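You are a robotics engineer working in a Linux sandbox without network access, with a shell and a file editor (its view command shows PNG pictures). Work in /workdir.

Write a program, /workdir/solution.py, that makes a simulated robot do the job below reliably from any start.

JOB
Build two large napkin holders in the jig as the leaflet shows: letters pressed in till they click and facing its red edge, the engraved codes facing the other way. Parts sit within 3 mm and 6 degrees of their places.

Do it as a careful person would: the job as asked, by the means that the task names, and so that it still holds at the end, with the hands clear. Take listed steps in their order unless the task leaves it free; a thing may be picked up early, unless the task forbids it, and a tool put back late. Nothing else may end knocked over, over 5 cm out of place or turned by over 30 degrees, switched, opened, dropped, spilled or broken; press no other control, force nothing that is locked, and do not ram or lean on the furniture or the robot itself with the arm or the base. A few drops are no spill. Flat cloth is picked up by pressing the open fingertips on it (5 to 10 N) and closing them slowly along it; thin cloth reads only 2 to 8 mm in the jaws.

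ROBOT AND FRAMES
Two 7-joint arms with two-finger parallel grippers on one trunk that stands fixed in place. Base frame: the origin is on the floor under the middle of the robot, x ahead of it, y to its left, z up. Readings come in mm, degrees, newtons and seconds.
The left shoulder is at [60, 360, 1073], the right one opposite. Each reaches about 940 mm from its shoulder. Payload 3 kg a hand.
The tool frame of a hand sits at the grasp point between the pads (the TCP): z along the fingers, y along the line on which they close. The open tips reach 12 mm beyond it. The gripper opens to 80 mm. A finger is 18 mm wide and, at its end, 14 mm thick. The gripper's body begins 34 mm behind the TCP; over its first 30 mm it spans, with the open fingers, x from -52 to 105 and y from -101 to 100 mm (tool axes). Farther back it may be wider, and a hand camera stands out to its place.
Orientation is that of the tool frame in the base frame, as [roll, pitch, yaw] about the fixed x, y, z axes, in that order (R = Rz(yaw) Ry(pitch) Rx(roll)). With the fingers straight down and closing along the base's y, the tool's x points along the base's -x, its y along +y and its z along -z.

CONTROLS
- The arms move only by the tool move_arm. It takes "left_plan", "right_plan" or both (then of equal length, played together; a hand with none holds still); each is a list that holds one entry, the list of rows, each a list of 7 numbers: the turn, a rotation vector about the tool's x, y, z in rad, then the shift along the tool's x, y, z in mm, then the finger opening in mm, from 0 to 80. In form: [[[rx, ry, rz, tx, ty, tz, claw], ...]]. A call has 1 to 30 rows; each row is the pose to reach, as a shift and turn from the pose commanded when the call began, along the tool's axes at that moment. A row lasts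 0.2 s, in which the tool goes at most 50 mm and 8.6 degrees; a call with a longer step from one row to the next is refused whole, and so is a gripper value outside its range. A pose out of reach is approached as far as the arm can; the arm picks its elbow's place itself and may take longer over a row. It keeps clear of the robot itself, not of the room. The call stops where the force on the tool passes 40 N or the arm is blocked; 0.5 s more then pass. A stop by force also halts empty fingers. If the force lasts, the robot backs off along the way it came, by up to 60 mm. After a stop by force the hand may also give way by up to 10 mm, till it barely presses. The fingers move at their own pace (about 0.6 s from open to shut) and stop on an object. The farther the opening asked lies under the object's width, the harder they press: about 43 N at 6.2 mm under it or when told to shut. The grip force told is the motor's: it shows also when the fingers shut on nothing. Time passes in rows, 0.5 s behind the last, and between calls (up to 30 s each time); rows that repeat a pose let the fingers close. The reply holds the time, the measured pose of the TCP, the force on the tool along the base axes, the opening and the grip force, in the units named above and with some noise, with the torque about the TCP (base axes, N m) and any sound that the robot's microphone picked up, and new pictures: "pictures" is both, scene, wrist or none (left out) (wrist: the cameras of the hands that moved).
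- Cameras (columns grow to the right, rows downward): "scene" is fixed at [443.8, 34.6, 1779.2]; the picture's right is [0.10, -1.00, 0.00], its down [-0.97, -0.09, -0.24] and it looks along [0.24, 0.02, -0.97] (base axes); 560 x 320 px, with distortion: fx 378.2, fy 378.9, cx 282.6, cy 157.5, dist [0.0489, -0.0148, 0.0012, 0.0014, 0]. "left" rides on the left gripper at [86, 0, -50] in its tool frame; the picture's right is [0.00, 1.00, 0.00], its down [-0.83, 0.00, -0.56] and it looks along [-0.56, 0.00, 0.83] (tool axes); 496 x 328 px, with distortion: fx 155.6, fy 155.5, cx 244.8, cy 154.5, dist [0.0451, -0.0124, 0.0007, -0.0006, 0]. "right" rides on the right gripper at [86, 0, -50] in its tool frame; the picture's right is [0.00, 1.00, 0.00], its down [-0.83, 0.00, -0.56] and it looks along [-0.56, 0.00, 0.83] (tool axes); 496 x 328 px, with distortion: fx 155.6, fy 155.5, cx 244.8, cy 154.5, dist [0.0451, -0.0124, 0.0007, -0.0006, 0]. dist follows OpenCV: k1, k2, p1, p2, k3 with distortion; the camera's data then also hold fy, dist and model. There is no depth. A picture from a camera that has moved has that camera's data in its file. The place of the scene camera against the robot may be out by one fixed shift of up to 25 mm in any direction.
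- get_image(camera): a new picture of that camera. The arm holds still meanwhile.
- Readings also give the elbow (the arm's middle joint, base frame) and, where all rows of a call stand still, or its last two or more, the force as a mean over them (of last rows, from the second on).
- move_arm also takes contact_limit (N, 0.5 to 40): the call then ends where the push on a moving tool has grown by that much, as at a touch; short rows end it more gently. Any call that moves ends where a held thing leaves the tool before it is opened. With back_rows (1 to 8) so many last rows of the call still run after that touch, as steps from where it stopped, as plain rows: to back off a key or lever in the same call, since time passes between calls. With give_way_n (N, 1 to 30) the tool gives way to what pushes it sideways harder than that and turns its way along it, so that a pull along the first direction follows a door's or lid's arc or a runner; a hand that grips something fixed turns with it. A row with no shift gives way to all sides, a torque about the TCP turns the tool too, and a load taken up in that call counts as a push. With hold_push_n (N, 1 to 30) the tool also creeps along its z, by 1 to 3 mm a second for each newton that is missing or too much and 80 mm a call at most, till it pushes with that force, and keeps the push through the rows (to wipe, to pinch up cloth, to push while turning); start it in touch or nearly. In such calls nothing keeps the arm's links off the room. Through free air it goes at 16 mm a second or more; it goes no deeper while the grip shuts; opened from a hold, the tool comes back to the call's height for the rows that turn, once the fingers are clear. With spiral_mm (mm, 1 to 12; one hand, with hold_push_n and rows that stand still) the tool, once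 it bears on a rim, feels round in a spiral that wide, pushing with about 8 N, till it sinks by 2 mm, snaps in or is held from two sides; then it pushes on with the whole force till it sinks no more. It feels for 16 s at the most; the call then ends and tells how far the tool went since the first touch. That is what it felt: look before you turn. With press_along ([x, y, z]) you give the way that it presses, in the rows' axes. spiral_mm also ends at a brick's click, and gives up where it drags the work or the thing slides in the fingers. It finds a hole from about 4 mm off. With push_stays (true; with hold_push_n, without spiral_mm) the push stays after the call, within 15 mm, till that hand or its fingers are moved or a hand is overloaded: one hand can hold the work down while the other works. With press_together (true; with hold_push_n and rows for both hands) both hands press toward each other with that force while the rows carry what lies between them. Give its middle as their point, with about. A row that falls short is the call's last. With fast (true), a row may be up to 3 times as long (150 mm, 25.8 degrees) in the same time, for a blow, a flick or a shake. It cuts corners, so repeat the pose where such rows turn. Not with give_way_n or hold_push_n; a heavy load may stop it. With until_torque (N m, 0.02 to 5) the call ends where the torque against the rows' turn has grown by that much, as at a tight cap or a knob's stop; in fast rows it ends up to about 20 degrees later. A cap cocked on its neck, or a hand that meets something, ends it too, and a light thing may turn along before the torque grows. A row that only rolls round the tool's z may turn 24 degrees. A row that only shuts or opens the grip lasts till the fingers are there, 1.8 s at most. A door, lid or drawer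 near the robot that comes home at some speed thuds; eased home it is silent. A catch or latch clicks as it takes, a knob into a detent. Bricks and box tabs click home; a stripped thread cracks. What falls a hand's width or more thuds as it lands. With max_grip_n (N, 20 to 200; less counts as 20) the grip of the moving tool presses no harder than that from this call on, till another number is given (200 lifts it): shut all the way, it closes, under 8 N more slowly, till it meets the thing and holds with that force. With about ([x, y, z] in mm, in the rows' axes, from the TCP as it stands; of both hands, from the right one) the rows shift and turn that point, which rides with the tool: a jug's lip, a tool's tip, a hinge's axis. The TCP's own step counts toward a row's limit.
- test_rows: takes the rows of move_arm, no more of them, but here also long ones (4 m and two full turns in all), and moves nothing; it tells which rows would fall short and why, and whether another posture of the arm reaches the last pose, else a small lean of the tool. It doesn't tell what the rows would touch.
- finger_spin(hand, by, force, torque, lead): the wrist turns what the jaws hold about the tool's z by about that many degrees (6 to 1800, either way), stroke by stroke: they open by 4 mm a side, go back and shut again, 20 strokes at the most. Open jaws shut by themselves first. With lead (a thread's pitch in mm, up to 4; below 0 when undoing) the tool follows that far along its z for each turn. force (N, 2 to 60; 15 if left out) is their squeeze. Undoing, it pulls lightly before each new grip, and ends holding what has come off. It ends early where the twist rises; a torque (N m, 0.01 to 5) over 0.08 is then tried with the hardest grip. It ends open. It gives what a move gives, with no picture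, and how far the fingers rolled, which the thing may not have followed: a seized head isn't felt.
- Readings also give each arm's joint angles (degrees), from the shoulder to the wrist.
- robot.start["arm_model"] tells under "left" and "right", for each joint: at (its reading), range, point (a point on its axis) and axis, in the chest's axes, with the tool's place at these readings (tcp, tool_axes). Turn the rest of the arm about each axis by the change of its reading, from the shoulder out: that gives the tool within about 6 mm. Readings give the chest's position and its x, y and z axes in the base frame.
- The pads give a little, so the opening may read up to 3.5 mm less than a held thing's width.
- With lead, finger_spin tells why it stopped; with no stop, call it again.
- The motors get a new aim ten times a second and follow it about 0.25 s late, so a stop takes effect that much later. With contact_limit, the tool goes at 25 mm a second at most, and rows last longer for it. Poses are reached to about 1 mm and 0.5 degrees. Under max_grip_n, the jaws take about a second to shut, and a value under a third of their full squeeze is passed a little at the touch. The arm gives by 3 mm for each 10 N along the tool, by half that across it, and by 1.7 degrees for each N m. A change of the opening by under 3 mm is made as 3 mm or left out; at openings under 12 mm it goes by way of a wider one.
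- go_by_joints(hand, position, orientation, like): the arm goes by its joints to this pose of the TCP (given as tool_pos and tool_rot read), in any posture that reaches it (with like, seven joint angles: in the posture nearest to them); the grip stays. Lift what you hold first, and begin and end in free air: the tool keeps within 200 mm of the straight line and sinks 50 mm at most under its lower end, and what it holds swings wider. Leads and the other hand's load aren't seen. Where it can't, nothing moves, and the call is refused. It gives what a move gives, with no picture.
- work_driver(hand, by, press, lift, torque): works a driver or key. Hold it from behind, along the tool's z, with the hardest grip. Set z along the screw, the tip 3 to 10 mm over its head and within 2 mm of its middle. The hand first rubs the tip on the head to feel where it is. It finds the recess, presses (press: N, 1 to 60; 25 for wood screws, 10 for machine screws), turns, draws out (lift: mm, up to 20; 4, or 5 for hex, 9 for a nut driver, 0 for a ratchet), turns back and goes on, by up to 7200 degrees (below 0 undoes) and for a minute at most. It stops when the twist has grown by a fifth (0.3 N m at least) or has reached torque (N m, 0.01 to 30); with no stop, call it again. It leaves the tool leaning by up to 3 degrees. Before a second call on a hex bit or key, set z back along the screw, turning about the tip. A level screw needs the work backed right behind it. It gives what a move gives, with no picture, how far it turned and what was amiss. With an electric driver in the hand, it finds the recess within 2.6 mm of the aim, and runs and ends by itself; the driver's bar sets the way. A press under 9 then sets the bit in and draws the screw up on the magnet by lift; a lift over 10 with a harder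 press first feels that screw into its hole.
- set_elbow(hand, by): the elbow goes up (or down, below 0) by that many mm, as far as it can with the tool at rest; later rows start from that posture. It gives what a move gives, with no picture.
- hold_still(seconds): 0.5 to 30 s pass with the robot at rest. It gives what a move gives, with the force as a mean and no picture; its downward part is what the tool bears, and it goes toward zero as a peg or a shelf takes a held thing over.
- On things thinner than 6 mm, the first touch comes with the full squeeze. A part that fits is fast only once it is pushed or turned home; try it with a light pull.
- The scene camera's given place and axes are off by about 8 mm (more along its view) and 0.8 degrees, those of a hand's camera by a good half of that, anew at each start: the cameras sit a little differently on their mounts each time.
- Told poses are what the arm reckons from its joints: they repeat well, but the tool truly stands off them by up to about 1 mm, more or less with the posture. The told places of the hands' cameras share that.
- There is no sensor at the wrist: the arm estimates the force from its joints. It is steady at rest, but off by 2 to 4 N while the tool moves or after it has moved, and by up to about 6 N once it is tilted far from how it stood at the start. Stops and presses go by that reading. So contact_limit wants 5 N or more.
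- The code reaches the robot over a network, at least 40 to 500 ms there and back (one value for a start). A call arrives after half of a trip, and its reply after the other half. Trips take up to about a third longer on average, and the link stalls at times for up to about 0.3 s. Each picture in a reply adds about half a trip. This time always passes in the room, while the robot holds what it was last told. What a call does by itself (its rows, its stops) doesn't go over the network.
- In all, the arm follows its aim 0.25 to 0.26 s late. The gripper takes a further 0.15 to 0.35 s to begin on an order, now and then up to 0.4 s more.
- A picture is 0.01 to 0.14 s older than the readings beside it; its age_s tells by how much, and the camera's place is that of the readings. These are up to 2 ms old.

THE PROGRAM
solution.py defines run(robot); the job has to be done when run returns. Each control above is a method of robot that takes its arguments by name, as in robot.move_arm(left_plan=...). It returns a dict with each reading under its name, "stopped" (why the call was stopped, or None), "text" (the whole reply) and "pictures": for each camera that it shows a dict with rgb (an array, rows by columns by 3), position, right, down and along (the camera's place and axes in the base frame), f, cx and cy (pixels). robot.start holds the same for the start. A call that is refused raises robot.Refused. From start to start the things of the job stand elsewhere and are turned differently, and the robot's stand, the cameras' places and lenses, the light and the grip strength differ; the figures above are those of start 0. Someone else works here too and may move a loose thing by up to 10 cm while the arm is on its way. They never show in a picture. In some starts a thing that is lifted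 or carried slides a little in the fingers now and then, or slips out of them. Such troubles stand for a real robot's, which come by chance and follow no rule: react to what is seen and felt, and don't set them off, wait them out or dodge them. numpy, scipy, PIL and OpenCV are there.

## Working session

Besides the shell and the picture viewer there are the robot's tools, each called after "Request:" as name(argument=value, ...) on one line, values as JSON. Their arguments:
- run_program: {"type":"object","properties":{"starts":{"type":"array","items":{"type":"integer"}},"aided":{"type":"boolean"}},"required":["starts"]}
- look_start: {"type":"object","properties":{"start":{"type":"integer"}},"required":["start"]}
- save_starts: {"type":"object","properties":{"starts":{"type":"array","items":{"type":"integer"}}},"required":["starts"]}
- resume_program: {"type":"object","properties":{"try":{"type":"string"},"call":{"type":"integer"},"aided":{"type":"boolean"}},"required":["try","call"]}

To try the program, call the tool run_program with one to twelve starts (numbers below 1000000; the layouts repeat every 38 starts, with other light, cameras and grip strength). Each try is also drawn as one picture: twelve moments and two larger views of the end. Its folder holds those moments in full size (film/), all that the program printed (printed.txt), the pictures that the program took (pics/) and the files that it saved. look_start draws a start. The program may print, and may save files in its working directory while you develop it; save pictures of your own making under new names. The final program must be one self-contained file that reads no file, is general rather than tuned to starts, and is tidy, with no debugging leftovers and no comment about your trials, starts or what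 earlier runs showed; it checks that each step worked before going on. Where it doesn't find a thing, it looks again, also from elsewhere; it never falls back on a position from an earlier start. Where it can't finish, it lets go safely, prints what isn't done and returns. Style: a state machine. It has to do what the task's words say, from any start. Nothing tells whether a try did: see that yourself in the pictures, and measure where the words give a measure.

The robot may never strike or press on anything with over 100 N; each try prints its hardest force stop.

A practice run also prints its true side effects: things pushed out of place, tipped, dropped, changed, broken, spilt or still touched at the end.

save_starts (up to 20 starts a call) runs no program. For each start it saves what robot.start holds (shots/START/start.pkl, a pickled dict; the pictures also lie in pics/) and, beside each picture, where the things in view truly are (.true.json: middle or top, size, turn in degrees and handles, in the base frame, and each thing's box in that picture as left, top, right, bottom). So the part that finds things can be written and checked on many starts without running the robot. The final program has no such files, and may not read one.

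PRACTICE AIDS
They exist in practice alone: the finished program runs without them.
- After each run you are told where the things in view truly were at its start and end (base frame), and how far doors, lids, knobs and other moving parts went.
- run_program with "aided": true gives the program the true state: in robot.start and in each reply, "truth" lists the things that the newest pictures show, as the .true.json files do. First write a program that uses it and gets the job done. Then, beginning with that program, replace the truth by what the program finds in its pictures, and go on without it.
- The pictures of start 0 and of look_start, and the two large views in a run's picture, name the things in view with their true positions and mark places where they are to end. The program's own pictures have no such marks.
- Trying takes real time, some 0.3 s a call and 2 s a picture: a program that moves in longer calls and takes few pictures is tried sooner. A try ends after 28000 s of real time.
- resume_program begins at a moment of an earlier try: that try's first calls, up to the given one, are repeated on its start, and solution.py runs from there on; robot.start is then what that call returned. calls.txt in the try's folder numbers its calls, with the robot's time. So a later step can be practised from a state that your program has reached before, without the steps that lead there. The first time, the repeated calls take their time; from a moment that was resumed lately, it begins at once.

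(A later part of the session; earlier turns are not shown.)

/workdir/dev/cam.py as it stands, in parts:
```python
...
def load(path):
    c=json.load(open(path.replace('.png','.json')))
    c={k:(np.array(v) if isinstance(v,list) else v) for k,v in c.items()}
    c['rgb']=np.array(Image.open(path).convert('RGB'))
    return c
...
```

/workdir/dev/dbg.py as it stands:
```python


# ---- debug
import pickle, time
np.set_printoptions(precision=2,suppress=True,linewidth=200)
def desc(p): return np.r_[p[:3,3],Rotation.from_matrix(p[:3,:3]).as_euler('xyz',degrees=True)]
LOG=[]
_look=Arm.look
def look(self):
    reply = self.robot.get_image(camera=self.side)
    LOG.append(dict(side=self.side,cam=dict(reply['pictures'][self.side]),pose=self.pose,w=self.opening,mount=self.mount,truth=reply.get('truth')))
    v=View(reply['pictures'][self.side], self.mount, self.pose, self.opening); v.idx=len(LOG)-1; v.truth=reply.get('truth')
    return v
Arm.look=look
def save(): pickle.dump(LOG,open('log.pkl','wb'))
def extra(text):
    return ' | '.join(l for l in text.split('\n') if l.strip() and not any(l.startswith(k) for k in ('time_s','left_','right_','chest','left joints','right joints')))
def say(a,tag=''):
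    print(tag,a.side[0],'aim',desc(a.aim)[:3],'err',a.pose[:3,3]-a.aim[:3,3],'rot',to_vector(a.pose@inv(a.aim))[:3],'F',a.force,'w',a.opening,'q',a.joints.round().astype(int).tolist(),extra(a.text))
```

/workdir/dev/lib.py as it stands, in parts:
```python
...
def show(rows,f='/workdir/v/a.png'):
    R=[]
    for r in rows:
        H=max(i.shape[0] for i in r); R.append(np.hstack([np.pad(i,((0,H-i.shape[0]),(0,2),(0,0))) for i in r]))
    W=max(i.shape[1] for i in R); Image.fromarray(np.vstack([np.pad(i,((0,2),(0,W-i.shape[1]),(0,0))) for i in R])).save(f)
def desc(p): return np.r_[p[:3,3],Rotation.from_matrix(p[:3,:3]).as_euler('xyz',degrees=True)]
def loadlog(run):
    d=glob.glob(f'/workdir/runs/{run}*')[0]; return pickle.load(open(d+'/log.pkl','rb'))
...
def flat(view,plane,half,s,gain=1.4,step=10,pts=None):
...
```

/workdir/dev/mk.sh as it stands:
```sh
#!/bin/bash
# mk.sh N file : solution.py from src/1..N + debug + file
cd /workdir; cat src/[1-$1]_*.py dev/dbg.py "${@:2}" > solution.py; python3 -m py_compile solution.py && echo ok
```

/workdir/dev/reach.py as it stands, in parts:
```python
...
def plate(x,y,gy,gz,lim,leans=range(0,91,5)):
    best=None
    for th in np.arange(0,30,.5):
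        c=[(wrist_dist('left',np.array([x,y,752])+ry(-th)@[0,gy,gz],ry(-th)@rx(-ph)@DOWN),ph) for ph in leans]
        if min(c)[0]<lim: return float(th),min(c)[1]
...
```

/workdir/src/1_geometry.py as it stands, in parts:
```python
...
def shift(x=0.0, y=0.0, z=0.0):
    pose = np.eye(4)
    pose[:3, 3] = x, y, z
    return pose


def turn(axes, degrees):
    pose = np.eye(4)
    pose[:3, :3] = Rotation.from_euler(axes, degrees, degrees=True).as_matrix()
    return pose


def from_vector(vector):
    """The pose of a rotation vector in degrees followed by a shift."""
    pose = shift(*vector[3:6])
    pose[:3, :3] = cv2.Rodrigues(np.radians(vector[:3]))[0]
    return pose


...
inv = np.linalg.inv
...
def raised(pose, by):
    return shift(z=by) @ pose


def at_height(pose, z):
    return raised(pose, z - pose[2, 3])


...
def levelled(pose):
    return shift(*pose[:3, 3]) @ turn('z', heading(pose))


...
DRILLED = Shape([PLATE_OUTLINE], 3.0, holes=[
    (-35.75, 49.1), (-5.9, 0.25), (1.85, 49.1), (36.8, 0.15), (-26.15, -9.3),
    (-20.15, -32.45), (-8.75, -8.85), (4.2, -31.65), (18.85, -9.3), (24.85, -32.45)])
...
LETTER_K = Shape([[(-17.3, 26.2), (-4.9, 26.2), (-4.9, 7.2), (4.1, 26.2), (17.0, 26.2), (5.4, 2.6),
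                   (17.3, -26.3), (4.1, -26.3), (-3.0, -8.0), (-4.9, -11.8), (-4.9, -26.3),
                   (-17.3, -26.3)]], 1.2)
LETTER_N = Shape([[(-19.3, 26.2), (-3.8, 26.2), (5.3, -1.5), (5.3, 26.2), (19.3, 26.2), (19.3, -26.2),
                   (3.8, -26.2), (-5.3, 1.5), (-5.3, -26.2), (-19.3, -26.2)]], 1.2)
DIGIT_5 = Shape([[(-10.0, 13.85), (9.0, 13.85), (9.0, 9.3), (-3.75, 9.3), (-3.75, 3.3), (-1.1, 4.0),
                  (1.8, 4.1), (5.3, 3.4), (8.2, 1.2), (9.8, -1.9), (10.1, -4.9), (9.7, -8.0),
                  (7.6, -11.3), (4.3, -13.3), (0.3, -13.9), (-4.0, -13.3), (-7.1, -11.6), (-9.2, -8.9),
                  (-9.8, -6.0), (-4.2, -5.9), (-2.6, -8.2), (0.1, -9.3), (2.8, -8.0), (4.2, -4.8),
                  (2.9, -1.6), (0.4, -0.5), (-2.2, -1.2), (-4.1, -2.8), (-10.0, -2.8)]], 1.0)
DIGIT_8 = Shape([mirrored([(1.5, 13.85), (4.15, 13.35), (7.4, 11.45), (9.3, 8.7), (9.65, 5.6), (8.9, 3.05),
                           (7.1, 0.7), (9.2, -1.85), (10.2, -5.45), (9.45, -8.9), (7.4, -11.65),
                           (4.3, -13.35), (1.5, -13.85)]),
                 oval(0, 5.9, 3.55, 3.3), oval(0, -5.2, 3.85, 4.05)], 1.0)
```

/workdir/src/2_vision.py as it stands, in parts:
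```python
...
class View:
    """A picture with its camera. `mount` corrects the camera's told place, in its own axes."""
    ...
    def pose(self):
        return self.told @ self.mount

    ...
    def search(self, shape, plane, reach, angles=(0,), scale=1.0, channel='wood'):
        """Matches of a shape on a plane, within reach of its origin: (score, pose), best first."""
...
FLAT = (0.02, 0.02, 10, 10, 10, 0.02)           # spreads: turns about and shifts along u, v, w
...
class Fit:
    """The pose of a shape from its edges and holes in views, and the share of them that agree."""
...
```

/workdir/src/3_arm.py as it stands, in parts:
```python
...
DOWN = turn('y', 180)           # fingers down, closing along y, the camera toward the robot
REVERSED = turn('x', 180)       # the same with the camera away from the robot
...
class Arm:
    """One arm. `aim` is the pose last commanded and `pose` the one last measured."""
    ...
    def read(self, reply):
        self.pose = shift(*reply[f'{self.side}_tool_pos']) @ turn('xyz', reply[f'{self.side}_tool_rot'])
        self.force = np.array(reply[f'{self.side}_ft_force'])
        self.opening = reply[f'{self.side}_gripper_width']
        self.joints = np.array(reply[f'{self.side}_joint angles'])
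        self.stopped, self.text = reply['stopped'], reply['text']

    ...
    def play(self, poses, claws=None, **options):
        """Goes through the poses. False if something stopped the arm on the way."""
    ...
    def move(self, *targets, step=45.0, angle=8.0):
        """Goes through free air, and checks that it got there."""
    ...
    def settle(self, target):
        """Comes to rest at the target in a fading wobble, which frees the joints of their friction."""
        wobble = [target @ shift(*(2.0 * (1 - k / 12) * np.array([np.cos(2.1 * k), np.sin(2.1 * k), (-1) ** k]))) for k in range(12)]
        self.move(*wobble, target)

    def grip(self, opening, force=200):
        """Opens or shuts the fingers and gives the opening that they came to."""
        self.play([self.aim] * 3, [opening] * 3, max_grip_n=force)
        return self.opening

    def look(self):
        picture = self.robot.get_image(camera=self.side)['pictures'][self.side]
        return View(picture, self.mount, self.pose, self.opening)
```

Request:
run_program(starts=[36], aided=true)

```text
start 36: the program ran to its end; ended at 224 s after 163 calls; force stops 0; side effects: none; picture: runs/013_start36/film.png
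truly, at the start (base frame, mm): large slotted foot middle [505.0, 270.0, 758.0], turned -90.0 degrees; large engraved plate middle [595.0, 270.0, 804.0], turned -90.0 degrees; large drilled plate middle [728.0, 270.0, 797.0], turned -90.0 degrees; large slotted foot middle [505.0, -360.0, 758.0], turned -90.0 degrees; large engraved plate middle [595.0, -360.0, 804.0], turned -90.0 degrees; large drilled plate middle [728.0, -360.0, 797.0], turned -90.0 degrees; large letter k middle [576.0, 96.0, 755.0], turned -90.0 degrees; large letter n middle [576.0, 24.0, 755.0], turned -90.0 degrees; large digit eight middle [508.0, 60.0, 755.0], turned -90.0 degrees; large digit five middle [508.0, 112.0, 755.0], turned -90.0 degrees; large digit eight middle [508.0, 8.0, 755.0], turned -90.0 degrees; large letter k middle [576.0, -186.0, 755.0], turned -90.0 degrees; large letter n middle [576.0, -114.0, 755.0], turned -90.0 degrees; large digit eight middle [508.0, -98.0, 755.0], turned -90.0 degrees; large digit five middle [508.0, -202.0, 755.0], turned -90.0 degrees; large digit eight middle [508.0, -150.0, 755.0], turned -90.0 degrees
truly, at the end (base frame, mm): large slotted foot middle [505.0, 270.0, 758.0], turned -90.0 degrees; large engraved plate middle [597.0, 270.0, 804.0], turned -90.0 degrees; large drilled plate middle [722.0, 268.0, 797.0], turned -88.0 degrees; large slotted foot middle [505.0, -360.0, 758.0], turned -90.0 degrees; large engraved plate middle [595.0, -360.0, 804.0], turned -90.0 degrees; large drilled plate middle [728.0, -360.0, 797.0], turned -90.0 degrees; large letter k middle [756.0, 287.0, 802.0], turned -92.0 degrees; large letter n middle [576.0, 24.0, 755.0], turned -90.0 degrees; large digit eight middle [690.0, 297.0,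 804.0], turned -79.0 degrees; large digit five middle [508.0, 112.0, 755.0], turned -90.0 degrees; large digit eight middle [508.0, 8.0, 755.0], turned -90.0 degrees; large letter k middle [576.0, -186.0, 755.0], turned -90.0 degrees; large letter n middle [576.0, -114.0, 755.0], turned -90.0 degrees; large digit eight middle [508.0, -98.0, 755.0], turned -90.0 degrees; large digit five middle [508.0, -202.0, 755.0], turned -90.0 degrees; large digit eight middle [508.0, -150.0, 755.0], turned -90.0 degrees
ft joints allow a turn about the tool's z of: [80.0, -310.0]
chest position: [-0.2, -0.0, 1073.2]
chest axes: [[1.0, 0.0, 0.0003], [0.0, 1.0, 0.0001], [-0.0003, -0.0001, 1.0]]
part [576.74  96.43 759.97  -0.1   -0.04 -90.07] 0.9702702702702702 0.3302997395332152
 l aim [576.74  96.43 767.97] err [ 0.26 -0.53  0.03] rot [ 0.1  -0.   -0.13] F [-1.3 -0.6  1.7] w 59.6 q [-7, 42, 32, 116, -41, 34, -126] 
shut l aim [576.74  96.43 767.97] err [0.06 0.57 0.13] rot [ 0.2  -0.   -0.03] F [-2.1  1.8  1.3] w 25.2 q [-7, 42, 32, 116, -41, 34, -126] 
up l aim [576.74  96.43 807.97] err [ 0.06 -0.83  0.53] rot [ 0.1  -0.   -0.03] F [-0.9 -0.7 -0.2] w 25.2 q [-10, 37, 36, 118, -37, 37, -128] 
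in hand [ 2.34 -2.51 -0.52 -0.08  0.07  1.1 ] 0.5897435897435898 0.415872831476067
plate [729.19 272.03 798.29  -0.11  -0.02 -90.93] 2 slip [-0.23 -0.62  0.   -0.01  0.   -0.43] 0.5785123966942148
offset (0, 0) true [ 0.09 -0.19  6.86  0.11 -0.13  0.14]
   w 5.0 [ 0.09 -0.19  6.86] F [-1.4  0.4  3.9] 25.2 
   w 4.0 [ 0.09 -0.09  6.86] F [-2.3  0.6  5.8] 25.2 
   w 3.0 [ 0.09 -0.09  6.86] F [-3.1  0.7  7.7] 25.2 
   w 2.0 [0.19 0.02 6.86] F [-3.8  1.   9.6] 25.2 
   w 1.0 [0.19 0.22 6.86] F [-4.6  1.1 11.5] 25.2 
   w 0.0 [0.19 0.32 6.86] F [-5.4  1.2 13.4] 25.2 
   w -1.0 [-0.32  0.71  6.76] F [-6.2  1.4 15.3] 25.2 
   w -2.0 [-0.22  0.91  6.66] F [-5.9  1.4 15.2] 25.2 
   w -3.0 [-0.23  1.01  6.66] F [-6.   2.9 18.8] 25.2 
   w -4.0 [-0.21  1.02  6.66] F [-4.5  2.  20.4] 25.2 
   w -5.0 [-0.11  1.12  6.66] F [-5.1  1.9 21.8] 25.2 
   w -6.0 [-0.11  1.24  6.66] F [-6.   2.  23.6] 25.2 
   w -7.0 [0.17 1.25 6.75] F [-6.9  2.2 25.5] 25.2 
time_s: 217.9
left_tool_pos: [758.7, 294.4, 813.7]
left_tool_rot: [-180.0, -0.4, -1.5]
left_ft_force: [-6.7, 1.0, 26.5]
left_mean force: [-6.74, 0.92, 26.34]
left_ft_torque: [-0.01, 0.33, -0.04]
left_gripper_width: 25.2
left_gripper_force: 30.6
left_joint angles: [-20.9, 51.9, 32.4, 87.9, -33.5, 49.7, -158.0]
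left_elbow: [348.0, 423.0, 1213.0]
right_tool_pos: [463.7, -264.8, 1068.7]
right_tool_rot: [-179.9, 0.1, -179.9]
right_ft_force: [-0.2, 1.7, -0.3]
right_mean force: [-0.14, 1.63, -0.41]
right_ft_torque: [-0.23, -0.26, 0.13]
right_gripper_width: 80.0
right_gripper_force: 0.0
right_joint angles: [5.8, -22.9, 7.1, 142.8, 3.0, 60.0, 10.7]
right_elbow: [11.2, -354.8, 1396.0]
left joints allow a turn about the tool's z of: [60.0, -320.0]
chest position: [-0.8, -0.1, 1073.0]
chest axes: [[1.0, 0.0, 0.0008], [0.0, 1.0, 0.0002], [-0.0008, -0.0002, 1.0]]
```

```bash
cd /workdir && cat runs/013*/printed.txt | head -120
```

```text
part [508.4   60.3  758.99   0.05   0.01 -90.52] 0.9925373134328358 0.4520329735272221
 l aim [508.4   60.3  766.99] err [-0.4   0.   -0.09] rot [-0.1  -0.1   0.12] F [-0.9 -1.4  3. ] w 45.0 q [2, 36, 28, 125, -38, 27, -120] 
shut l aim [508.4   60.3  766.99] err [-0.3   0.    0.11] rot [-0.1  -0.1   0.22] F [-0.9 -1.6  2.6] w 18.6 q [2, 36, 28, 125, -38, 27, -120] 
up l aim [508.4   60.3  806.99] err [-0.5   0.   -0.29] rot [-0.1  -0.1   0.22] F [-0.1 -1.1  0.7] w 18.6 q [-2, 31, 33, 127, -33, 30, -124] 
in hand [-0.81 -1.59  0.11 -0.1  -0.   -0.12] 0.967741935483871 0.5997978479236249
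solution.py:328: RuntimeWarning: invalid value encountered in scalar divide
  self.share = (good * is_edge).sum() / max(sum(sought), 0.3 * chosen.sum() * len(views))
plate [727.82 271.11 798.46   0.05   0.01 -89.96] 9 slip [ 0.29  1.23 -0.    0.    0.   -0.08] 0.8333333333333334
offset (0, 0) true [ 0.33  0.01  7.34 -0.   -0.   -0.06]
   w 5.0 [0.23 0.11 5.94] F [ 0.7 -1.6  0.5] 18.6 
   w 4.0 [0.23 0.11 5.84] F [-0.2 -1.4  3.3] 18.6 
   w 3.0 [0.33 0.11 5.84] F [-1.4 -1.3  5.5] 18.6 
   w 2.0 [0.33 0.11 5.84] F [-2.3 -1.1  7.7] 18.6 
   w 1.0 [0.33 0.11 5.74] F [-3.2 -1.   9.7] 18.6 
   w 0.0 [0.33 0.21 5.74] F [-4.1 -0.8 11.7] 18.6 
   w -1.0 [0.33 0.21 5.74] F [-5.  -0.7 13.7] 18.6 
   w -2.0 [0.33 0.23 5.64] F [-5.9 -0.5 15.8] 18.6 
   w -3.0 [0.33 0.23 5.64] F [-5.8 -0.5 15.7] 18.6 
   w -4.0 [0.33 0.33 5.54] F [-6.8 -0.4 17.8] 18.6 
   w -5.0 [0.1  0.3  5.15] F [-7.8 -2.1 19.3] 18.6 heard: snap
   w -6.0 [0.1  0.3  5.15] F [-8.9 -1.9 21.8] 18.6 
   w -7.0 [0.1  0.3  5.15] F [-9.9 -1.7 23.8] 18.6 
   w -8.0 [0.1  0.31 5.15] F [-10.7  -1.6  25.9] 18.6 
plate [723.68 273.24 799.22  -0.     0.03 -87.88] 2 slip [-0.12 -1.91  0.   -0.01 -0.    0.47] 0.7446808510638298
offset (0.6, 0) true [ 0.52 -0.08  6.99 -0.11 -0.   -0.17]
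   w 5.0 [ 0.72 -0.19  5.19] F [-1.3  1.   1.7] 18.6 
   w 4.0 [0.81 0.01 4.79] F [-0.4 -0.6  3.8] 18.6 
   w 3.0 [0.8  0.01 4.79] F [-1.1 -0.6  4.8] 18.6 
   w 2.0 [0.8  0.01 4.79] F [-1.9 -0.5  6.8] 18.6 
plate [722.71 274.64 801.7   -0.12   0.13 -89.92] 2 slip [-0.21 -0.03  0.   -0.01  0.   -0.19] 0.7604166666666666
offset (-0.6, 0) true [-0.68 -0.12  6.52 -0.11  0.1   0.28]
   w 5.0 [-0.48  0.18  5.02] F [ 0.  -1.1  0.3] 18.6 
   w 4.0 [-0.68  0.08  3.82] F [-0.4  0.   1.7] 18.6 
   w 3.0 [-0.48  0.08  3.12] F [0.2 0.4 1.8] 18.6 
   w 2.0 [-0.58 -0.02  2.02] F [-0.7  1.6  1.2] 18.6 
   w 1.0 [-0.6  -0.02  2.02] F [-1.   1.4  3.8] 18.6 
plate [721.72 273.02 803.96  -0.25   0.21 -88.58] 2 slip [ 0.07  0.04  0.   -0.   -0.   -0.37] 0.7525773195876289
offset (0, 0.6) true [-0.06  0.63  7.05 -0.12  0.1   0.17]
   w 5.0 [-0.26  0.53  5.15] F [-0.9  0.3  1.2] 18.6 
   w 4.0 [-0.06  0.64  4.15] F [-0.9  0.6  0.9] 18.6 
   w 3.0 [0.04 0.34 2.55] F [-2.1  0.8  1.1] 18.6 
   w 2.0 [0.04 0.44 2.25] F [-2.6  1.1  0.9] 18.6 
   w 1.0 [0.04 0.54 0.95] F [-2.1  0.7  0.3] 18.6 
plate [721.69 274.15 806.55  -0.29   0.33 -88.92] 2 slip [-0.16  0.44  0.   -0.   -0.   -0.15] 0.7708333333333334
offset (0, -0.6) true [-0.09 -0.42  6.97 -0.02  0.1   0.35]
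   w 5.0 [-0.39 -0.63  5.07] F [-0.2  1.2 -0.9] 18.6 
   w 4.0 [-0.29 -0.53  4.07] F [ 0.6  0.7 -0.5] 18.6 
   w 3.0 [-0.09 -0.42  2.87] F [ 1.9  0.7 -0.7] 18.6 
   w 2.0 [-0.29 -0.41  1.57] F [ 1.6  0.6 -0.6] 18.6 
   w 1.0 [-0.29 -0.41  1.57] F [ 1.6  0.6 -0.7] 18.6 
plate [720.27 272.21 807.55  -0.43   0.38 -87.6 ] 2 slip [-0.11 -0.14  0.   -0.   -0.    0.45] 0.7634408602150538
offset (1.2, 0) true [ 1.68  0.29  6.98 -0.12  0.2  -0.02]
   w 5.0 [1.28 0.2  5.08] F [ 0.1 -0.4  0.9] 18.6 
   w 4.0 [1.49 0.5  3.98] F [ 1.4 -1.5  1.1] 18.6 
   w 3.0 [1.58 0.29 2.68] F [ 2.2 -0.2  1.1] 18.6 
   w 2.0 [1.68 0.19 1.88] F [ 1.5 -0.3  1.1] 18.6 
   w 1.0 [1.68 0.19 1.88] F [ 1.5 -0.3  1.2] 18.6 
plate [719.08 272.02 809.95  -0.5    0.49 -88.32] 2 slip [ 0.32  0.12  0.   -0.   -0.   -0.32] 0.7472527472527473
offset (-1.2, 0) true [-1.29 -0.17  6.77 -0.13 -0.2  -0.01]
   w 5.0 [-1.19 -0.07  5.57] F [ 0.5 -1.1  1.4] 18.6 
   w 4.0 [-1.29 -0.07  4.47] F [ 0.1 -0.3  1.9] 18.6 
   w 3.0 [-1.09  0.03  3.67] F [0.9 0.3 3.1] 18.6 
   w 2.0 [-1.18  0.13  2.07] F [-0.2 -0.3  2.2] 18.6 
   w 1.0 [-1.49  0.04  1.17] F [ 0.5 -0.3  1.7] 18.6 
plate [716.18 272.51 810.43  -0.53   0.51 -87.39] 1 slip [ 0.21  0.18  0.   -0.   -0.    0.89] 0.7692307692307693
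offset (0, 1.2) true [ 0.47  1.03  7.69 -0.13 -0.   -0.16]
   w 5.0 [0.18 1.15 5.49] F [ 0.5 -1.2  1.4] 18.6 
   w 4.0 [0.08 1.15 3.79] F [ 0.  -1.4  1.4] 18.6 
   w 3.0 [0.38 1.24 2.89] F [ 0.3 -1.   1.7] 18.6 
   w 2.0 [0.17 1.05 2.09] F [-0.1 -2.   1.1] 18.6 
   w 1.0 [0.18 1.25 0.99] F [-0.7 -1.5  0.1] 18.6 
plate [717.07 271.76 811.29  -0.57   0.51 -86.2 ] 2 slip [-0.55 -0.21  0.   -0.    0.   -0.17] 0.7473684210526316
offset (0, -1.2) true [ 0.24 -1.17  6.94 -0.13 -0.   -0.03]
   w 5.0 [ 0.14 -1.06  4.74] F [-1.9 -0.5  0.6] 18.6 
   w 4.0 [ 0.24 -1.07  4.14] F [-1.  -0.3  2.5] 18.6 
   w 3.0 [ 0.14 -1.16  2.94] F [-1.   0.1  1.8] 18.6 
   w 2.0 [ 0.34 -1.18  2.04] F [-0.3 -0.6  2. ] 18.6 
   w 1.0 [ 0.14 -1.06  1.04] F [ 0.1 -0.6  1.4] 18.6 
plate [715.26 281.34 811.46  -0.47   0.61 -75.58] 1 slip [-0.16 -0.21  0.   -0.   -0.   -0.09] 0.7578947368421053
offset (0, 0) true [ 0.49 -0.02  7.67  0.06  0.2  -0.02]
   w 5.0 [ 0.49 -0.02  5.57] F [ 0.1 -1.   1.2] 18.6 
   w 4.0 [ 0.37 -0.09  4.27] F [ 0.2 -2.   1.4] 18.6 
   w 3.0 [0.32 0.12 3.37] F [-0.4 -1.   1.2] 18.6 
   w 2.0 [0.22 0.15 2.47] F [-1.  -1.3  0.8] 18.6 
   w 1.0 [0.32 0.13 1.47] F [-1.6 -0.7  0.9] 18.6 
   w 0.0 [0.42 0.1  0.47] F [ 0.1 -0.8  1.8] 18.6 
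   w -1.0 [ 0.22  0.15 -0.93] F [-0.3 -0.4  1.6] 18.6 
   w -2.0 [ 0.3   0.03 -1.93] F [-1.2 -0.5 -0.1] 18.6 
   w -3.0 [ 0.37 -0.09 -2.83] F [-1.7  0.9  0.6] 18.6 
   w -4.0 [ 0.42  0.1  -3.43] F [-1.3  0.5  1.1] 18.6 
   w -5.0 [ 0.42  0.11 -3.44] F [-1.7  0.7  3.2] 18.6 
   w -6.0 [ 0.42  0.12 -3.44] F [-2.6  0.9  5.2] 18.6 
   w -7.0 [ 0.44  0.21 -3.44] F [-3.4  1.   7.3] 18.6 
   w -8.0 [ 0.44  0.21 -3.44] F [-4.3  1.2  9.3] 18.6 
time_s: 168.4
left_tool_pos: [691.6, 297.4, 816.0]
left_tool_rot: [-179.9, -0.4, 14.2]
left_ft_force: [-4.4, 1.5, 9.8]
left_mean force: [-4.45, 1.44, 9.91]
left_ft_torque: [-0.18, -0.04, 0.11]
left_gripper_width: 18.6
left_gripper_force: 31.3
left_joint angles: [-20.0, 39.7, 27.0, 106.7, -27.4, 39.8, -142.8]
left_elbow: [315.9, 413.0, 1269.0]
right_tool_pos: [464.1, -264.5, 1068.7]
right_tool_rot: [-179.9, 0.1, -179.9]
right_ft_force: [-1.0, 1.2, 2.7]
right_mean force: [-1.04, 1.18, 2.7]
right_ft_torque: [-0.12, -0.31, 0.08]
right_gripper_width: 80.0
right_gripper_force: 0.0
right_joint angles: [5.8, -22.9, 7.1, 142.8, 3.0, 60.0, 10.7]
right_elbow: [11.2, -354.8, 1396.0]
left joints allow a turn about the tool's z of: [80.0, -310.0]
chest position: [-0.2, -0.0, 1073.2]
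chest axes: [[1.0, 0.0, 0.0003], [0.0, 1.0, 0.0001], [-0.0003, -0.0001, 1.0]]
part [576.74  96.43 759.97  -0.1   -0.04 -90.07] 0.9702702702702702 0.3302997395332152
 l aim [576.74  96.43 767.97] err [ 0.26 -0.53  0.03] rot [ 0.1  -0.   -0.13] F [-1.3 -0.6  1.7] w 59.6 q [-7, 42, 32, 116, -41, 34, -126] 
shut l aim [576.74  96.43 767.97] err [0.06 0.57 0.13] rot [ 0.2  -0.   -0.03] F [-2.1  1.8  1.3] w 25.2 q [-7, 42, 32, 116, -41, 34, -126] 
up l aim [576.74  96.43 807.97] err [ 0.06 -0.83  0.53] rot [ 0.1  -0.   -0.03] F [-0.9 -0.7 -0.2] w 25.2 q [-10, 37, 36, 118, -37, 37, -128] 
```

```bash
cd /workdir && cat > dev/e7.py <<'E'
def run(robot):
    try: main(robot)
    finally: save()
def P(x,y,z): return shift(x,y,z)@turn('z',-90)
G=lambda t: turn('z',90)@turn('y',-t)@REVERSED       # tool in the part frame, t forward tilt
def tipgrip(u,v,d,t):
    """the lowest corner of the fingertip at v, d under the face"""
    c=(9,0,12) if t<0 else (-9,0,12) if t>0 else (0,0,12)
    return shift(u,v,-d)@G(t)@shift(*-np.array(c))
def main(robot):
    L,R=Arm(robot,'left'),Arm(robot,'right')
    L.mount=from_vector(np.array([.15,.18,.35,-2.78,4.28,-.58]))
    L.move(shift(600,200,950)@turn('z',-90)@DOWN); first=True
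    for shape,home,g,width in ((DIGIT_8,P(508,60,760.2),tipgrip(0,8,4,-22),20),(DIGIT_5,P(508,112,760.2),tipgrip(0,11,2.5,-22),20),(LETTER_N,P(576,24,760.2),tipgrip(0,-10,2.5,0),39),(LETTER_K,P(576,96,760.2),tipgrip(-4,-5,2.5,9),27),(DIGIT_8,P(508,8,760.2),tipgrip(0,0,4,0),20)):
        L.move(at_height(home@G(22),900 if first else 830)); L.grip(width+25); first=False
        vs=[]
        for d in ((0,-30,45),(0,-50,30)):
            L.move(home@shift(*d)@G(22)); vs.append(L.look())
        f=Fit(shape,vs,vs[0].search(shape,home,10)[0][1],FLAT); print('part',desc(f.pose),f.share,f.bloom)
        part=levelled(f.pose)
        L.grip(width+14); L.move(raised(part@g,20)); L.settle(raised(part@g,8)); L.move(part@g); say(L)
        L.look(); L.grip(0); say(L,'shut'); held=inv(L.pose)@part; L.look()
        L.move(raised(L.aim,30)); say(L,'up'); v=L.look()
        f=Fit(shape,[v],L.pose@held,FLAT); print('in hand',desc(inv(L.pose@held)@f.pose),f.share,f.bloom)
        held=inv(L.pose)@f.pose
        if home[1,3]>10:
            L.settle(raised(part,6)@inv(held)); L.move(raised(part,.5)@inv(held)); L.grip(width+14); L.move(raised(L.aim,50))
    hole=(-23.15,-20.87); plate=P(728,270,799.3)
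    L.move(at_height(L.aim,900)); L.move(at_height(plate@shift(*hole)@inv(held),900))
    for o in [(0,0),(.5,0),(-.5,0),(0,.5),(0,-.5),(1,0),(-1,0),(0,1),(0,-1),(1.5,0),(-1.5,0),(0,1.5),(0,-1.5),(2,0),(-2,0),(0,0)]:
        L.move(plate@shift(*hole,35)@inv(held)); v=L.look()
        f=Fit(DRILLED,[v],plate,FLAT,where=lambda p,t:p[:,0]>999); d=desc(inv(plate)@f.pose); plate=f.pose; 
        h=Fit(shape,[v],L.pose@held,FLAT); print('   plate moved',d[[0,1,5]],f.holes,'slip',desc(inv(L.pose@held)@h.pose)[[0,1,5]])
        goal=levelled(plate)@shift(*hole)
        L.settle(goal@shift(*o,13.5)@inv(held)); F0=L.force.copy(); print('offset',o,end=' ')
        for w in (11,9,7):
            L.play([goal@shift(*o,w)@inv(held)]*3)
            print(desc(inv(goal)@L.pose@held)[:3],'%.1f'%(L.force-F0)[2],end=' ')
        print()
E
dev/mk.sh 3 dev/e7.py
```

```text
ok
```

Request:
run_program(starts=[36], aided=true)

```text
start 36: the program ran to its end; ended at 277 s after 190 calls; force stops 0; side effects: nh sign04 is still touched; picture: runs/014_start36/film.png
truly, at the start (base frame, mm): large slotted foot middle [505.0, 270.0, 758.0], turned -90.0 degrees; large engraved plate middle [595.0, 270.0, 804.0], turned -90.0 degrees; large drilled plate middle [728.0, 270.0, 797.0], turned -90.0 degrees; large slotted foot middle [505.0, -360.0, 758.0], turned -90.0 degrees; large engraved plate middle [595.0, -360.0, 804.0], turned -90.0 degrees; large drilled plate middle [728.0, -360.0, 797.0], turned -90.0 degrees; large letter k middle [576.0, 96.0, 755.0], turned -90.0 degrees; large letter n middle [576.0, 24.0, 755.0], turned -90.0 degrees; large digit eight middle [508.0, 60.0, 755.0], turned -90.0 degrees; large digit five middle [508.0, 112.0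, 755.0], turned -90.0 degrees; large digit eight middle [508.0, 8.0, 755.0], turned -90.0 degrees; large letter k middle [576.0, -186.0, 755.0], turned -90.0 degrees; large letter n middle [576.0, -114.0, 755.0], turned -90.0 degrees; large digit eight middle [508.0, -98.0, 755.0], turned -90.0 degrees; large digit five middle [508.0, -202.0, 755.0], turned -90.0 degrees; large digit eight middle [508.0, -150.0, 755.0], turned -90.0 degrees
truly, at the end (base frame, mm): large slotted foot middle [505.0, 270.0, 758.0], turned -90.0 degrees; large engraved plate middle [595.0, 270.0, 804.0], turned -90.0 degrees; large drilled plate middle [728.0, 269.0, 797.0], turned -91.0 degrees; large slotted foot middle [505.0, -360.0, 758.0], turned -90.0 degrees; large engraved plate middle [595.0, -360.0, 804.0], turned -90.0 degrees; large drilled plate middle [728.0, -360.0, 797.0], turned -90.0 degrees; large letter k middle [576.0, 96.0, 755.0], turned -90.0 degrees; large letter n middle [576.0, 24.0, 755.0], turned -90.0 degrees; large digit eight middle [508.0, 59.0, 755.0], turned -90.0 degrees; large digit five middle [509.0, 112.0, 755.0], turned -91.0 degrees; large digit eight middle [708.0, 293.0, 803.0], turned -92.0 degrees; large letter k middle [576.0, -186.0, 755.0], turned -90.0 degrees; large letter n middle [576.0, -114.0, 755.0], turned -90.0 degrees; large digit eight middle [508.0, -98.0, 755.0], turned -90.0 degrees; large digit five middle [508.0, -202.0, 755.0], turned -90.0 degrees; large digit eight middle [508.0, -150.0, 755.0], turned -90.0 degrees
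r divide
  self.share = (good * is_edge).sum() / max(sum(sought), 0.3 * chosen.sum() * len(views))
   plate moved [-1.53  0.31 -0.04] 9 slip [-0.17  0.18 -0.96]
offset (0, 0) [ 0.38 -0.3  11.1 ] 1.7 [ 0.38 -0.1   9.3 ] 3.5 [ 0.46 -0.08  9.2 ] 6.9 
   plate moved [ 0.07 -0.2   0.07] 10 slip [ 0.19 -0.2  -0.85]
offset (0.5, 0) [ 0.18 -0.37 10.82] 0.3 [ 0.38 -0.17  8.92] -0.6 [ 0.28 -0.07  6.52] 0.5 
   plate moved [ 0.23  0.81 -0.09] 9 slip [-0.22  0.05 -1.34]
offset (-0.5, 0) [-0.92 -0.11 11.14] 0.8 [-0.72 -0.11  8.84] 2.1 [-0.72 -0.11  8.84] 5.6 
   plate moved [ 0.01 -0.28 -0.1 ] 10 slip [-0.29 -0.21 -1.44]
offset (0, 0.5) [ 0.3   0.34 11.26] 0.1 [0.4  0.54 9.36] 0.2 [0.3  0.64 9.06] 4.1 
   plate moved [0.07 0.13 0.04] 10 slip [-0.19 -0.35 -1.32]
offset (0, -0.5) [ 0.02 -0.88 10.97] 0.9 [ 0.02 -0.88  8.87] 1.7 [-0.18 -0.78  6.77] 0.8 
   plate moved [-0.02 -0.12 -0.18] 10 slip [-0.06 -0.24 -1.49]
offset (1, 0) [ 1.   -0.33 10.99] 1.0 [ 1.   -0.63  9.29] 1.9 [ 0.8  -0.63  7.19] 0.6 
   plate moved [0.77 0.49 0.1 ] 10 slip [-0.46 -0.59 -1.33]
offset (-1, 0) [-0.8  -0.58 11.  ] -0.1 [-0.6  -0.78  9.  ] 2.8 [-0.7  -0.68  6.8 ] 1.9 
   plate moved [-0.52  0.34 -0.62] 10 slip [-0.12 -0.32 -1.55]
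offset (0, 1) [ 0.42  0.54 11.02] -0.8 [0.32 0.64 9.02] 1.4 [0.32 0.64 9.02] 4.9 
   plate moved [-0.01 -0.07  0.01] 10 slip [-0.17 -0.4  -1.57]
offset (0, -1) [ 0.26 -1.79 11.23] 0.5 [ 0.26 -1.69  9.53] 1.4 [ 0.06 -1.38  7.53] 2.2 
   plate moved [ 0.17 -1.05  0.07] 10 slip [-0.05 -0.39 -1.41]
offset (1.5, 0) [ 1.86 -0.28 10.85] 0.5 [ 1.86 -0.38  9.15] 1.1 [ 1.86 -0.38  9.15] 4.9 
   plate moved [ 0.07  0.25 -0.02] 10 slip [-0.16 -0.17 -1.62]
offset (-1.5, 0) [-1.5  -0.49 10.75] 1.0 [-1.51 -0.19  9.35] 1.5 [-1.52 -0.17  9.15] 5.1 
   plate moved [-0.12 -0.35 -0.03] 10 slip [-0.62 -1.18 -1.79]
offset (0, 1.5) [ 0.11  1.18 11.44] 0.1 [0.   1.38 9.24] 0.2 [-0.01  1.59  9.04] 4.2 
   plate moved [0.08 0.34 0.  ] 10 slip [-0.19 -0.71 -1.76]
offset (0, -1.5) [-0.04 -1.67 10.84] 1.4 [ 0.16 -1.86  8.94] 0.8 [ 0.06 -1.96  6.94] 0.2 
   plate moved [ 0.15 -0.83 -0.05] 10 slip [-0.15 -0.56 -1.75]
offset (2, 0) [ 2.12 -0.32 10.96] 1.3 [ 2.12 -0.42  9.16] 0.7 [ 2.12 -0.42  9.06] 4.8 
   plate moved [-0.06  0.26 -0.04] 10 slip [-0.18 -0.12 -2.03]
offset (-2, 0) [-1.8  -0.56 10.68] -0.1 [-1.7  -0.56  8.98] 0.1 [-1.7  -0.46  8.98] 3.9 
   plate moved [ 0.02 -0.05  0.03] 10 slip [-0.19  0.06 -1.59]
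offset (0, 0) [ 0.16 -0.27 11.19] 1.2 [ 0.26 -0.26  9.19] 0.6 [-0.04 -0.27  7.29] 0.7
```

```bash
cd /workdir && head -38 runs/014*/printed.txt | cut -c1-190
```

```text
part [508.44  60.66 760.18   0.     0.   -90.16] 0.9925373134328358 0.3352050724954811
 l aim [512.6   60.64 770.68] err [-0.3  -0.14  0.22] rot [-0.09  0.1  -0.2 ] F [-2.6  0.1  3.4] w 34.0 q [-6, 46, 38, 111, -20, 53, -138] 
shut l aim [512.6   60.64 770.68] err [-0.1  -0.04  0.62] rot [-0.09  0.1  -0.2 ] F [-1.9  1.   3.6] w 17.6 q [-6, 45, 38, 111, -20, 53, -138] 
up l aim [512.6   60.64 800.68] err [ 0.3  -0.24  0.02] rot [-0.09  0.1  -0.2 ] F [-0.9  0.7  2.1] w 17.6 q [-8, 42, 40, 112, -18, 56, -138] 
in hand [-0.96  0.03 -0.    0.   -0.   -0.07] 0.9148936170212766 0.35527200881773535
part [508.75 112.87 760.19   0.     0.   -90.64] 0.9924242424242424 0.3610625959598774
 l aim [515.9  112.79 772.19] err [-0.2  -0.29  0.31] rot [-0.28  0.1  -0.05] F [-0.9 -0.4  3. ] w 33.6 q [-12, 42, 38, 116, -21, 52, -142] 
shut l aim [515.9  112.79 772.19] err [-0.2  -0.19  0.31] rot [-0.28  0.1  -0.05] F [-0.9 -0.3  2.9] w 17.2 q [-12, 42, 38, 116, -21, 52, -142] 
up l aim [515.9  112.79 802.19] err [-0.2   0.01  0.11] rot [ 0.09  0.1  -0.1 ] F [-2.3 -0.1  1.9] w 17.2 q [-14, 39, 40, 117, -19, 55, -142] 
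in hand [ 0.18 -1.62  0.   -0.    0.    1.83] 0.9247311827956989 0.3884399383843266
part [576.57  24.58 760.21   0.    -0.   -90.17] 0.9403669724770642 0.349120361667604
 l aim [566.57  24.61 769.71] err [-0.27 -0.61  0.39] rot [-0.   -0.1  -0.03] F [ 0.2 -0.8  1.4] w 53.2 q [3, 44, 30, 111, -37, 36, -123] 
shut l aim [566.57  24.61 769.71] err [-0.27 -0.71  0.39] rot [-0.   -0.1  -0.03] F [ 0.2 -0.8  1.4] w 37.2 q [3, 44, 30, 111, -37, 36, -123] 
up l aim [566.57  24.61 799.71] err [ 0.23 -0.21 -0.31] rot [-0.   -0.1  -0.03] F [-0.8 -1.1 -0.9] w 37.2 q [1, 40, 33, 112, -35, 38, -124] 
in hand [-0.05  0.12  0.02  0.   -0.    0.05] 0.838150289017341 0.14144598611943
part [576.67  96.4  760.19  -0.    -0.   -90.13] 0.972972972972973 0.2873545393848464
 l aim [578.7  100.4  770.95] err [-0.6  -0.2   0.15] rot [ 0.    0.2  -0.07] F [-0.9  0.8  0.6] w 41.2 q [-1, 38, 24, 120, -50, 23, -117] 
shut l aim [578.7  100.4  770.95] err [-0.6  -0.3   0.15] rot [ 0.    0.2  -0.07] F [-0.8  0.9  0.4] w 25.4 q [-1, 38, 24, 120, -50, 23, -117] 
up l aim [578.7  100.4  800.95] err [-0.4  -0.7  -0.05] rot [ 0.    0.3  -0.07] F [-1.1 -0.4  0.3] w 25.2 q [-4, 34, 28, 122, -46, 25, -120] 
in hand [-0.87  0.39 -0.   -0.   -0.    0.62] 0.9147286821705426 0.33035229197516314
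part [508.55   8.63 760.18   0.     0.   -90.14] 0.9589552238805971 0.33190345970761526
 l aim [508.55   8.63 768.18] err [-0.35 -0.33  0.02] rot [ 0.1  -0.   -0.06] F [-0.2  0.6  3.2] w 34.2 q [4, 41, 32, 118, -41, 32, -115] 
shut l aim [508.55   8.63 768.18] err [-0.25 -0.23  0.02] rot [ 0.1  -0.   -0.06] F [-0.2  0.5  3.2] w 18.6 q [4, 41, 32, 118, -41, 32, -115] 
up l aim [508.55   8.63 798.18] err [-0.15 -0.13  0.02] rot [ 0.1  -0.    0.04] F [-1.1 -0.4 -0.1] w 18.6 q [1, 37, 35, 120, -38, 34, -117] 
in hand [-0.86 -1.12  0.   -0.   -0.    1.8 ] 0.96875 0.6112271678450633
solution.py:328: RuntimeWarning: invalid value encountered in scalar divide
  self.share = (good * is_edge).sum() / max(sum(sought), 0.3 * chosen.sum() * len(views))
   plate moved [-1.53  0.31 -0.04] 9 slip [-0.17  0.18 -0.96]
offset (0, 0) [ 0.38 -0.3  11.1 ] 1.7 [ 0.38 -0.1   9.3 ] 3.5 [ 0.46 -0.08  9.2 ] 6.9 
   plate moved [ 0.07 -0.2   0.07] 10 slip [ 0.19 -0.2  -0.85]
offset (0.5, 0) [ 0.18 -0.37 10.82] 0.3 [ 0.38 -0.17  8.92] -0.6 [ 0.28 -0.07  6.52] 0.5 
   plate moved [ 0.23  0.81 -0.09] 9 slip [-0.22  0.05 -1.34]
offset (-0.5, 0) [-0.92 -0.11 11.14] 0.8 [-0.72 -0.11  8.84] 2.1 [-0.72 -0.11  8.84] 5.6 
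   plate moved [ 0.01 -0.28 -0.1 ] 10 slip [-0.29 -0.21 -1.44]
offset (0, 0.5) [ 0.3   0.34 11.26] 0.1 [0.4  0.54 9.36] 0.2 [0.3  0.64 9.06] 4.1 
   plate moved [0.07 0.13 0.04] 10 slip [-0.19 -0.35 -1.32]
offset (0, -0.5) [ 0.02 -0.88 10.97] 0.9 [ 0.02 -0.88  8.87] 1.7 [-0.18 -0.78  6.77] 0.8 
   plate moved [-0.02 -0.12 -0.18] 10 slip [-0.06 -0.24 -1.49]
```

```bash
cd /workdir && python3 - <<'E'
exec(open('/workdir/dev/lib.py').read())
log=loadlog('014')
def crop(i,s=4,g=1.5):
    a=log[i]['cam']['rgb'][100:230,185:305]
    return np.clip(cv2.resize(a,None,fx=s,fy=s,interpolation=cv2.INTER_CUBIC)*g,0,255).astype(np.uint8)[::-1,::-1]
show([[crop(i) for i in (2,4,9)],[crop(i) for i in (14,19,24)]])
E
```

```text
(no output)
```

View /workdir/v/a.png

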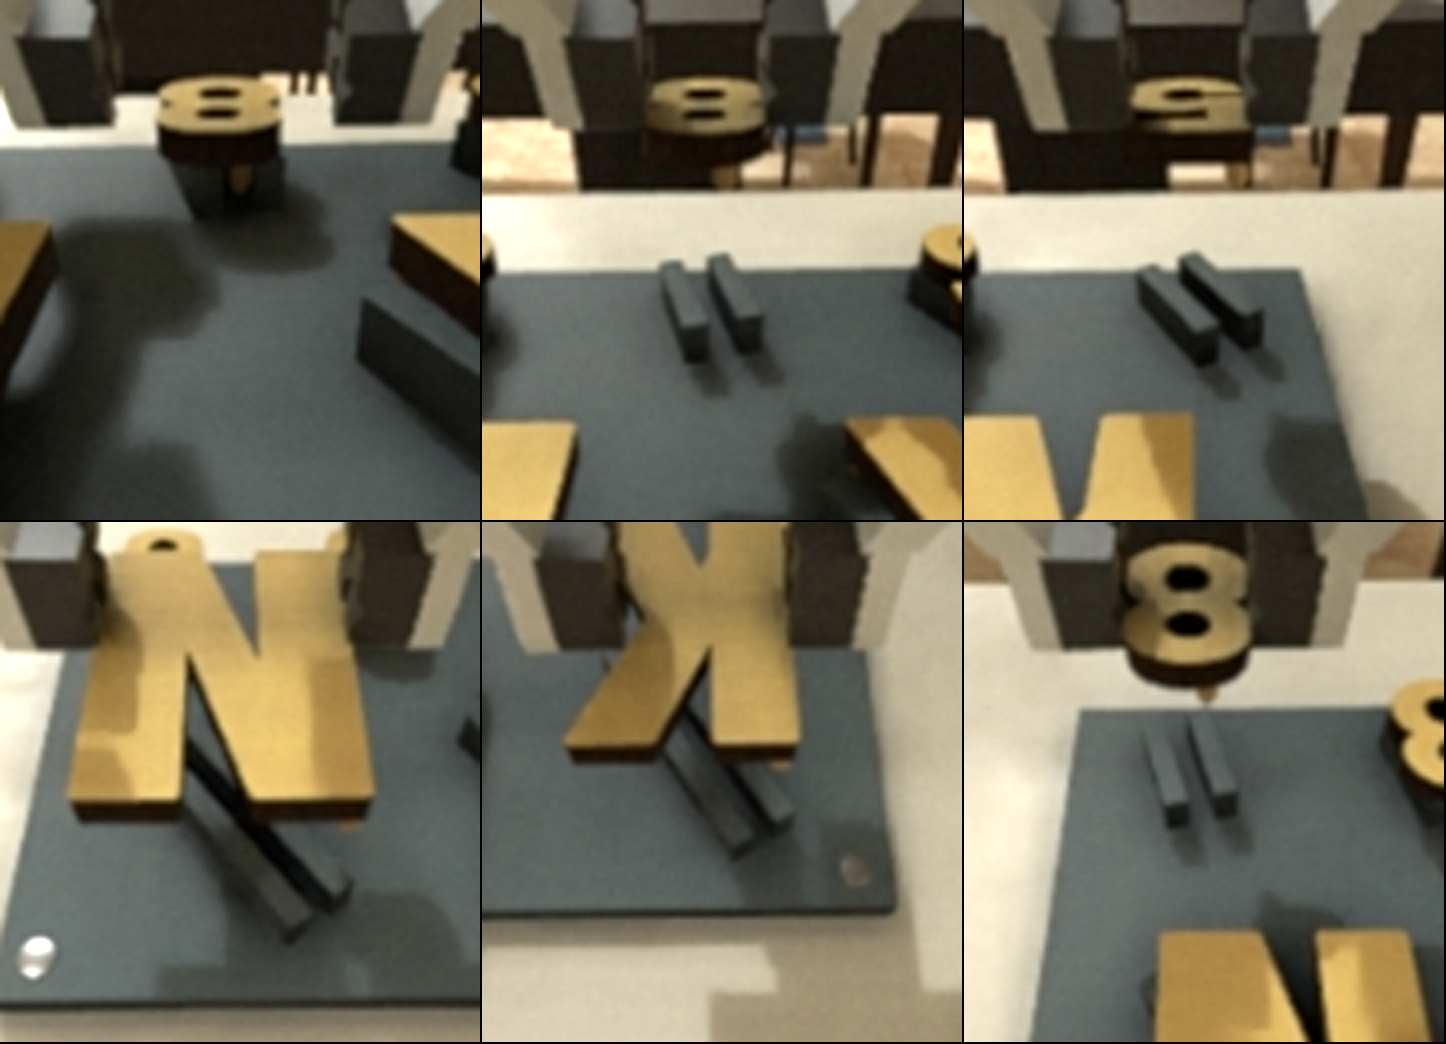

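```bash
cd /workdir && python3 - <<'E'
exec(open('/workdir/dev/lib.py').read())
log=pickle.load(open('/workdir/dev/log36.pkl','rb')); M=from_vector(np.load('/workdir/dev/x36.npy'))
def V(i):
    l=log[i]; T=shift(*l['p']); T[:3,:3]=l['R']; return View(l['cam'],M,T,l['w'])
P=lambda x,y,z: shift(x,y,z)@turn('z',-90)
for i in (38,39,40,41): print(V(i).pose[:3,3])
show([[flat(V(i),P(705.5,51,752.5),(110,60),4,gain=2.2) for i in (38,39)],[flat(V(i),P(705.5,51,752.5),(110,60),4,gain=2.2) for i in (40,41)]])
E
```

```text
[675.24  48.99 882.56]
[720.39  48.51 858.17]
[676.04 -42.43 881.7 ]
[719.2  -40.6  858.09]
```

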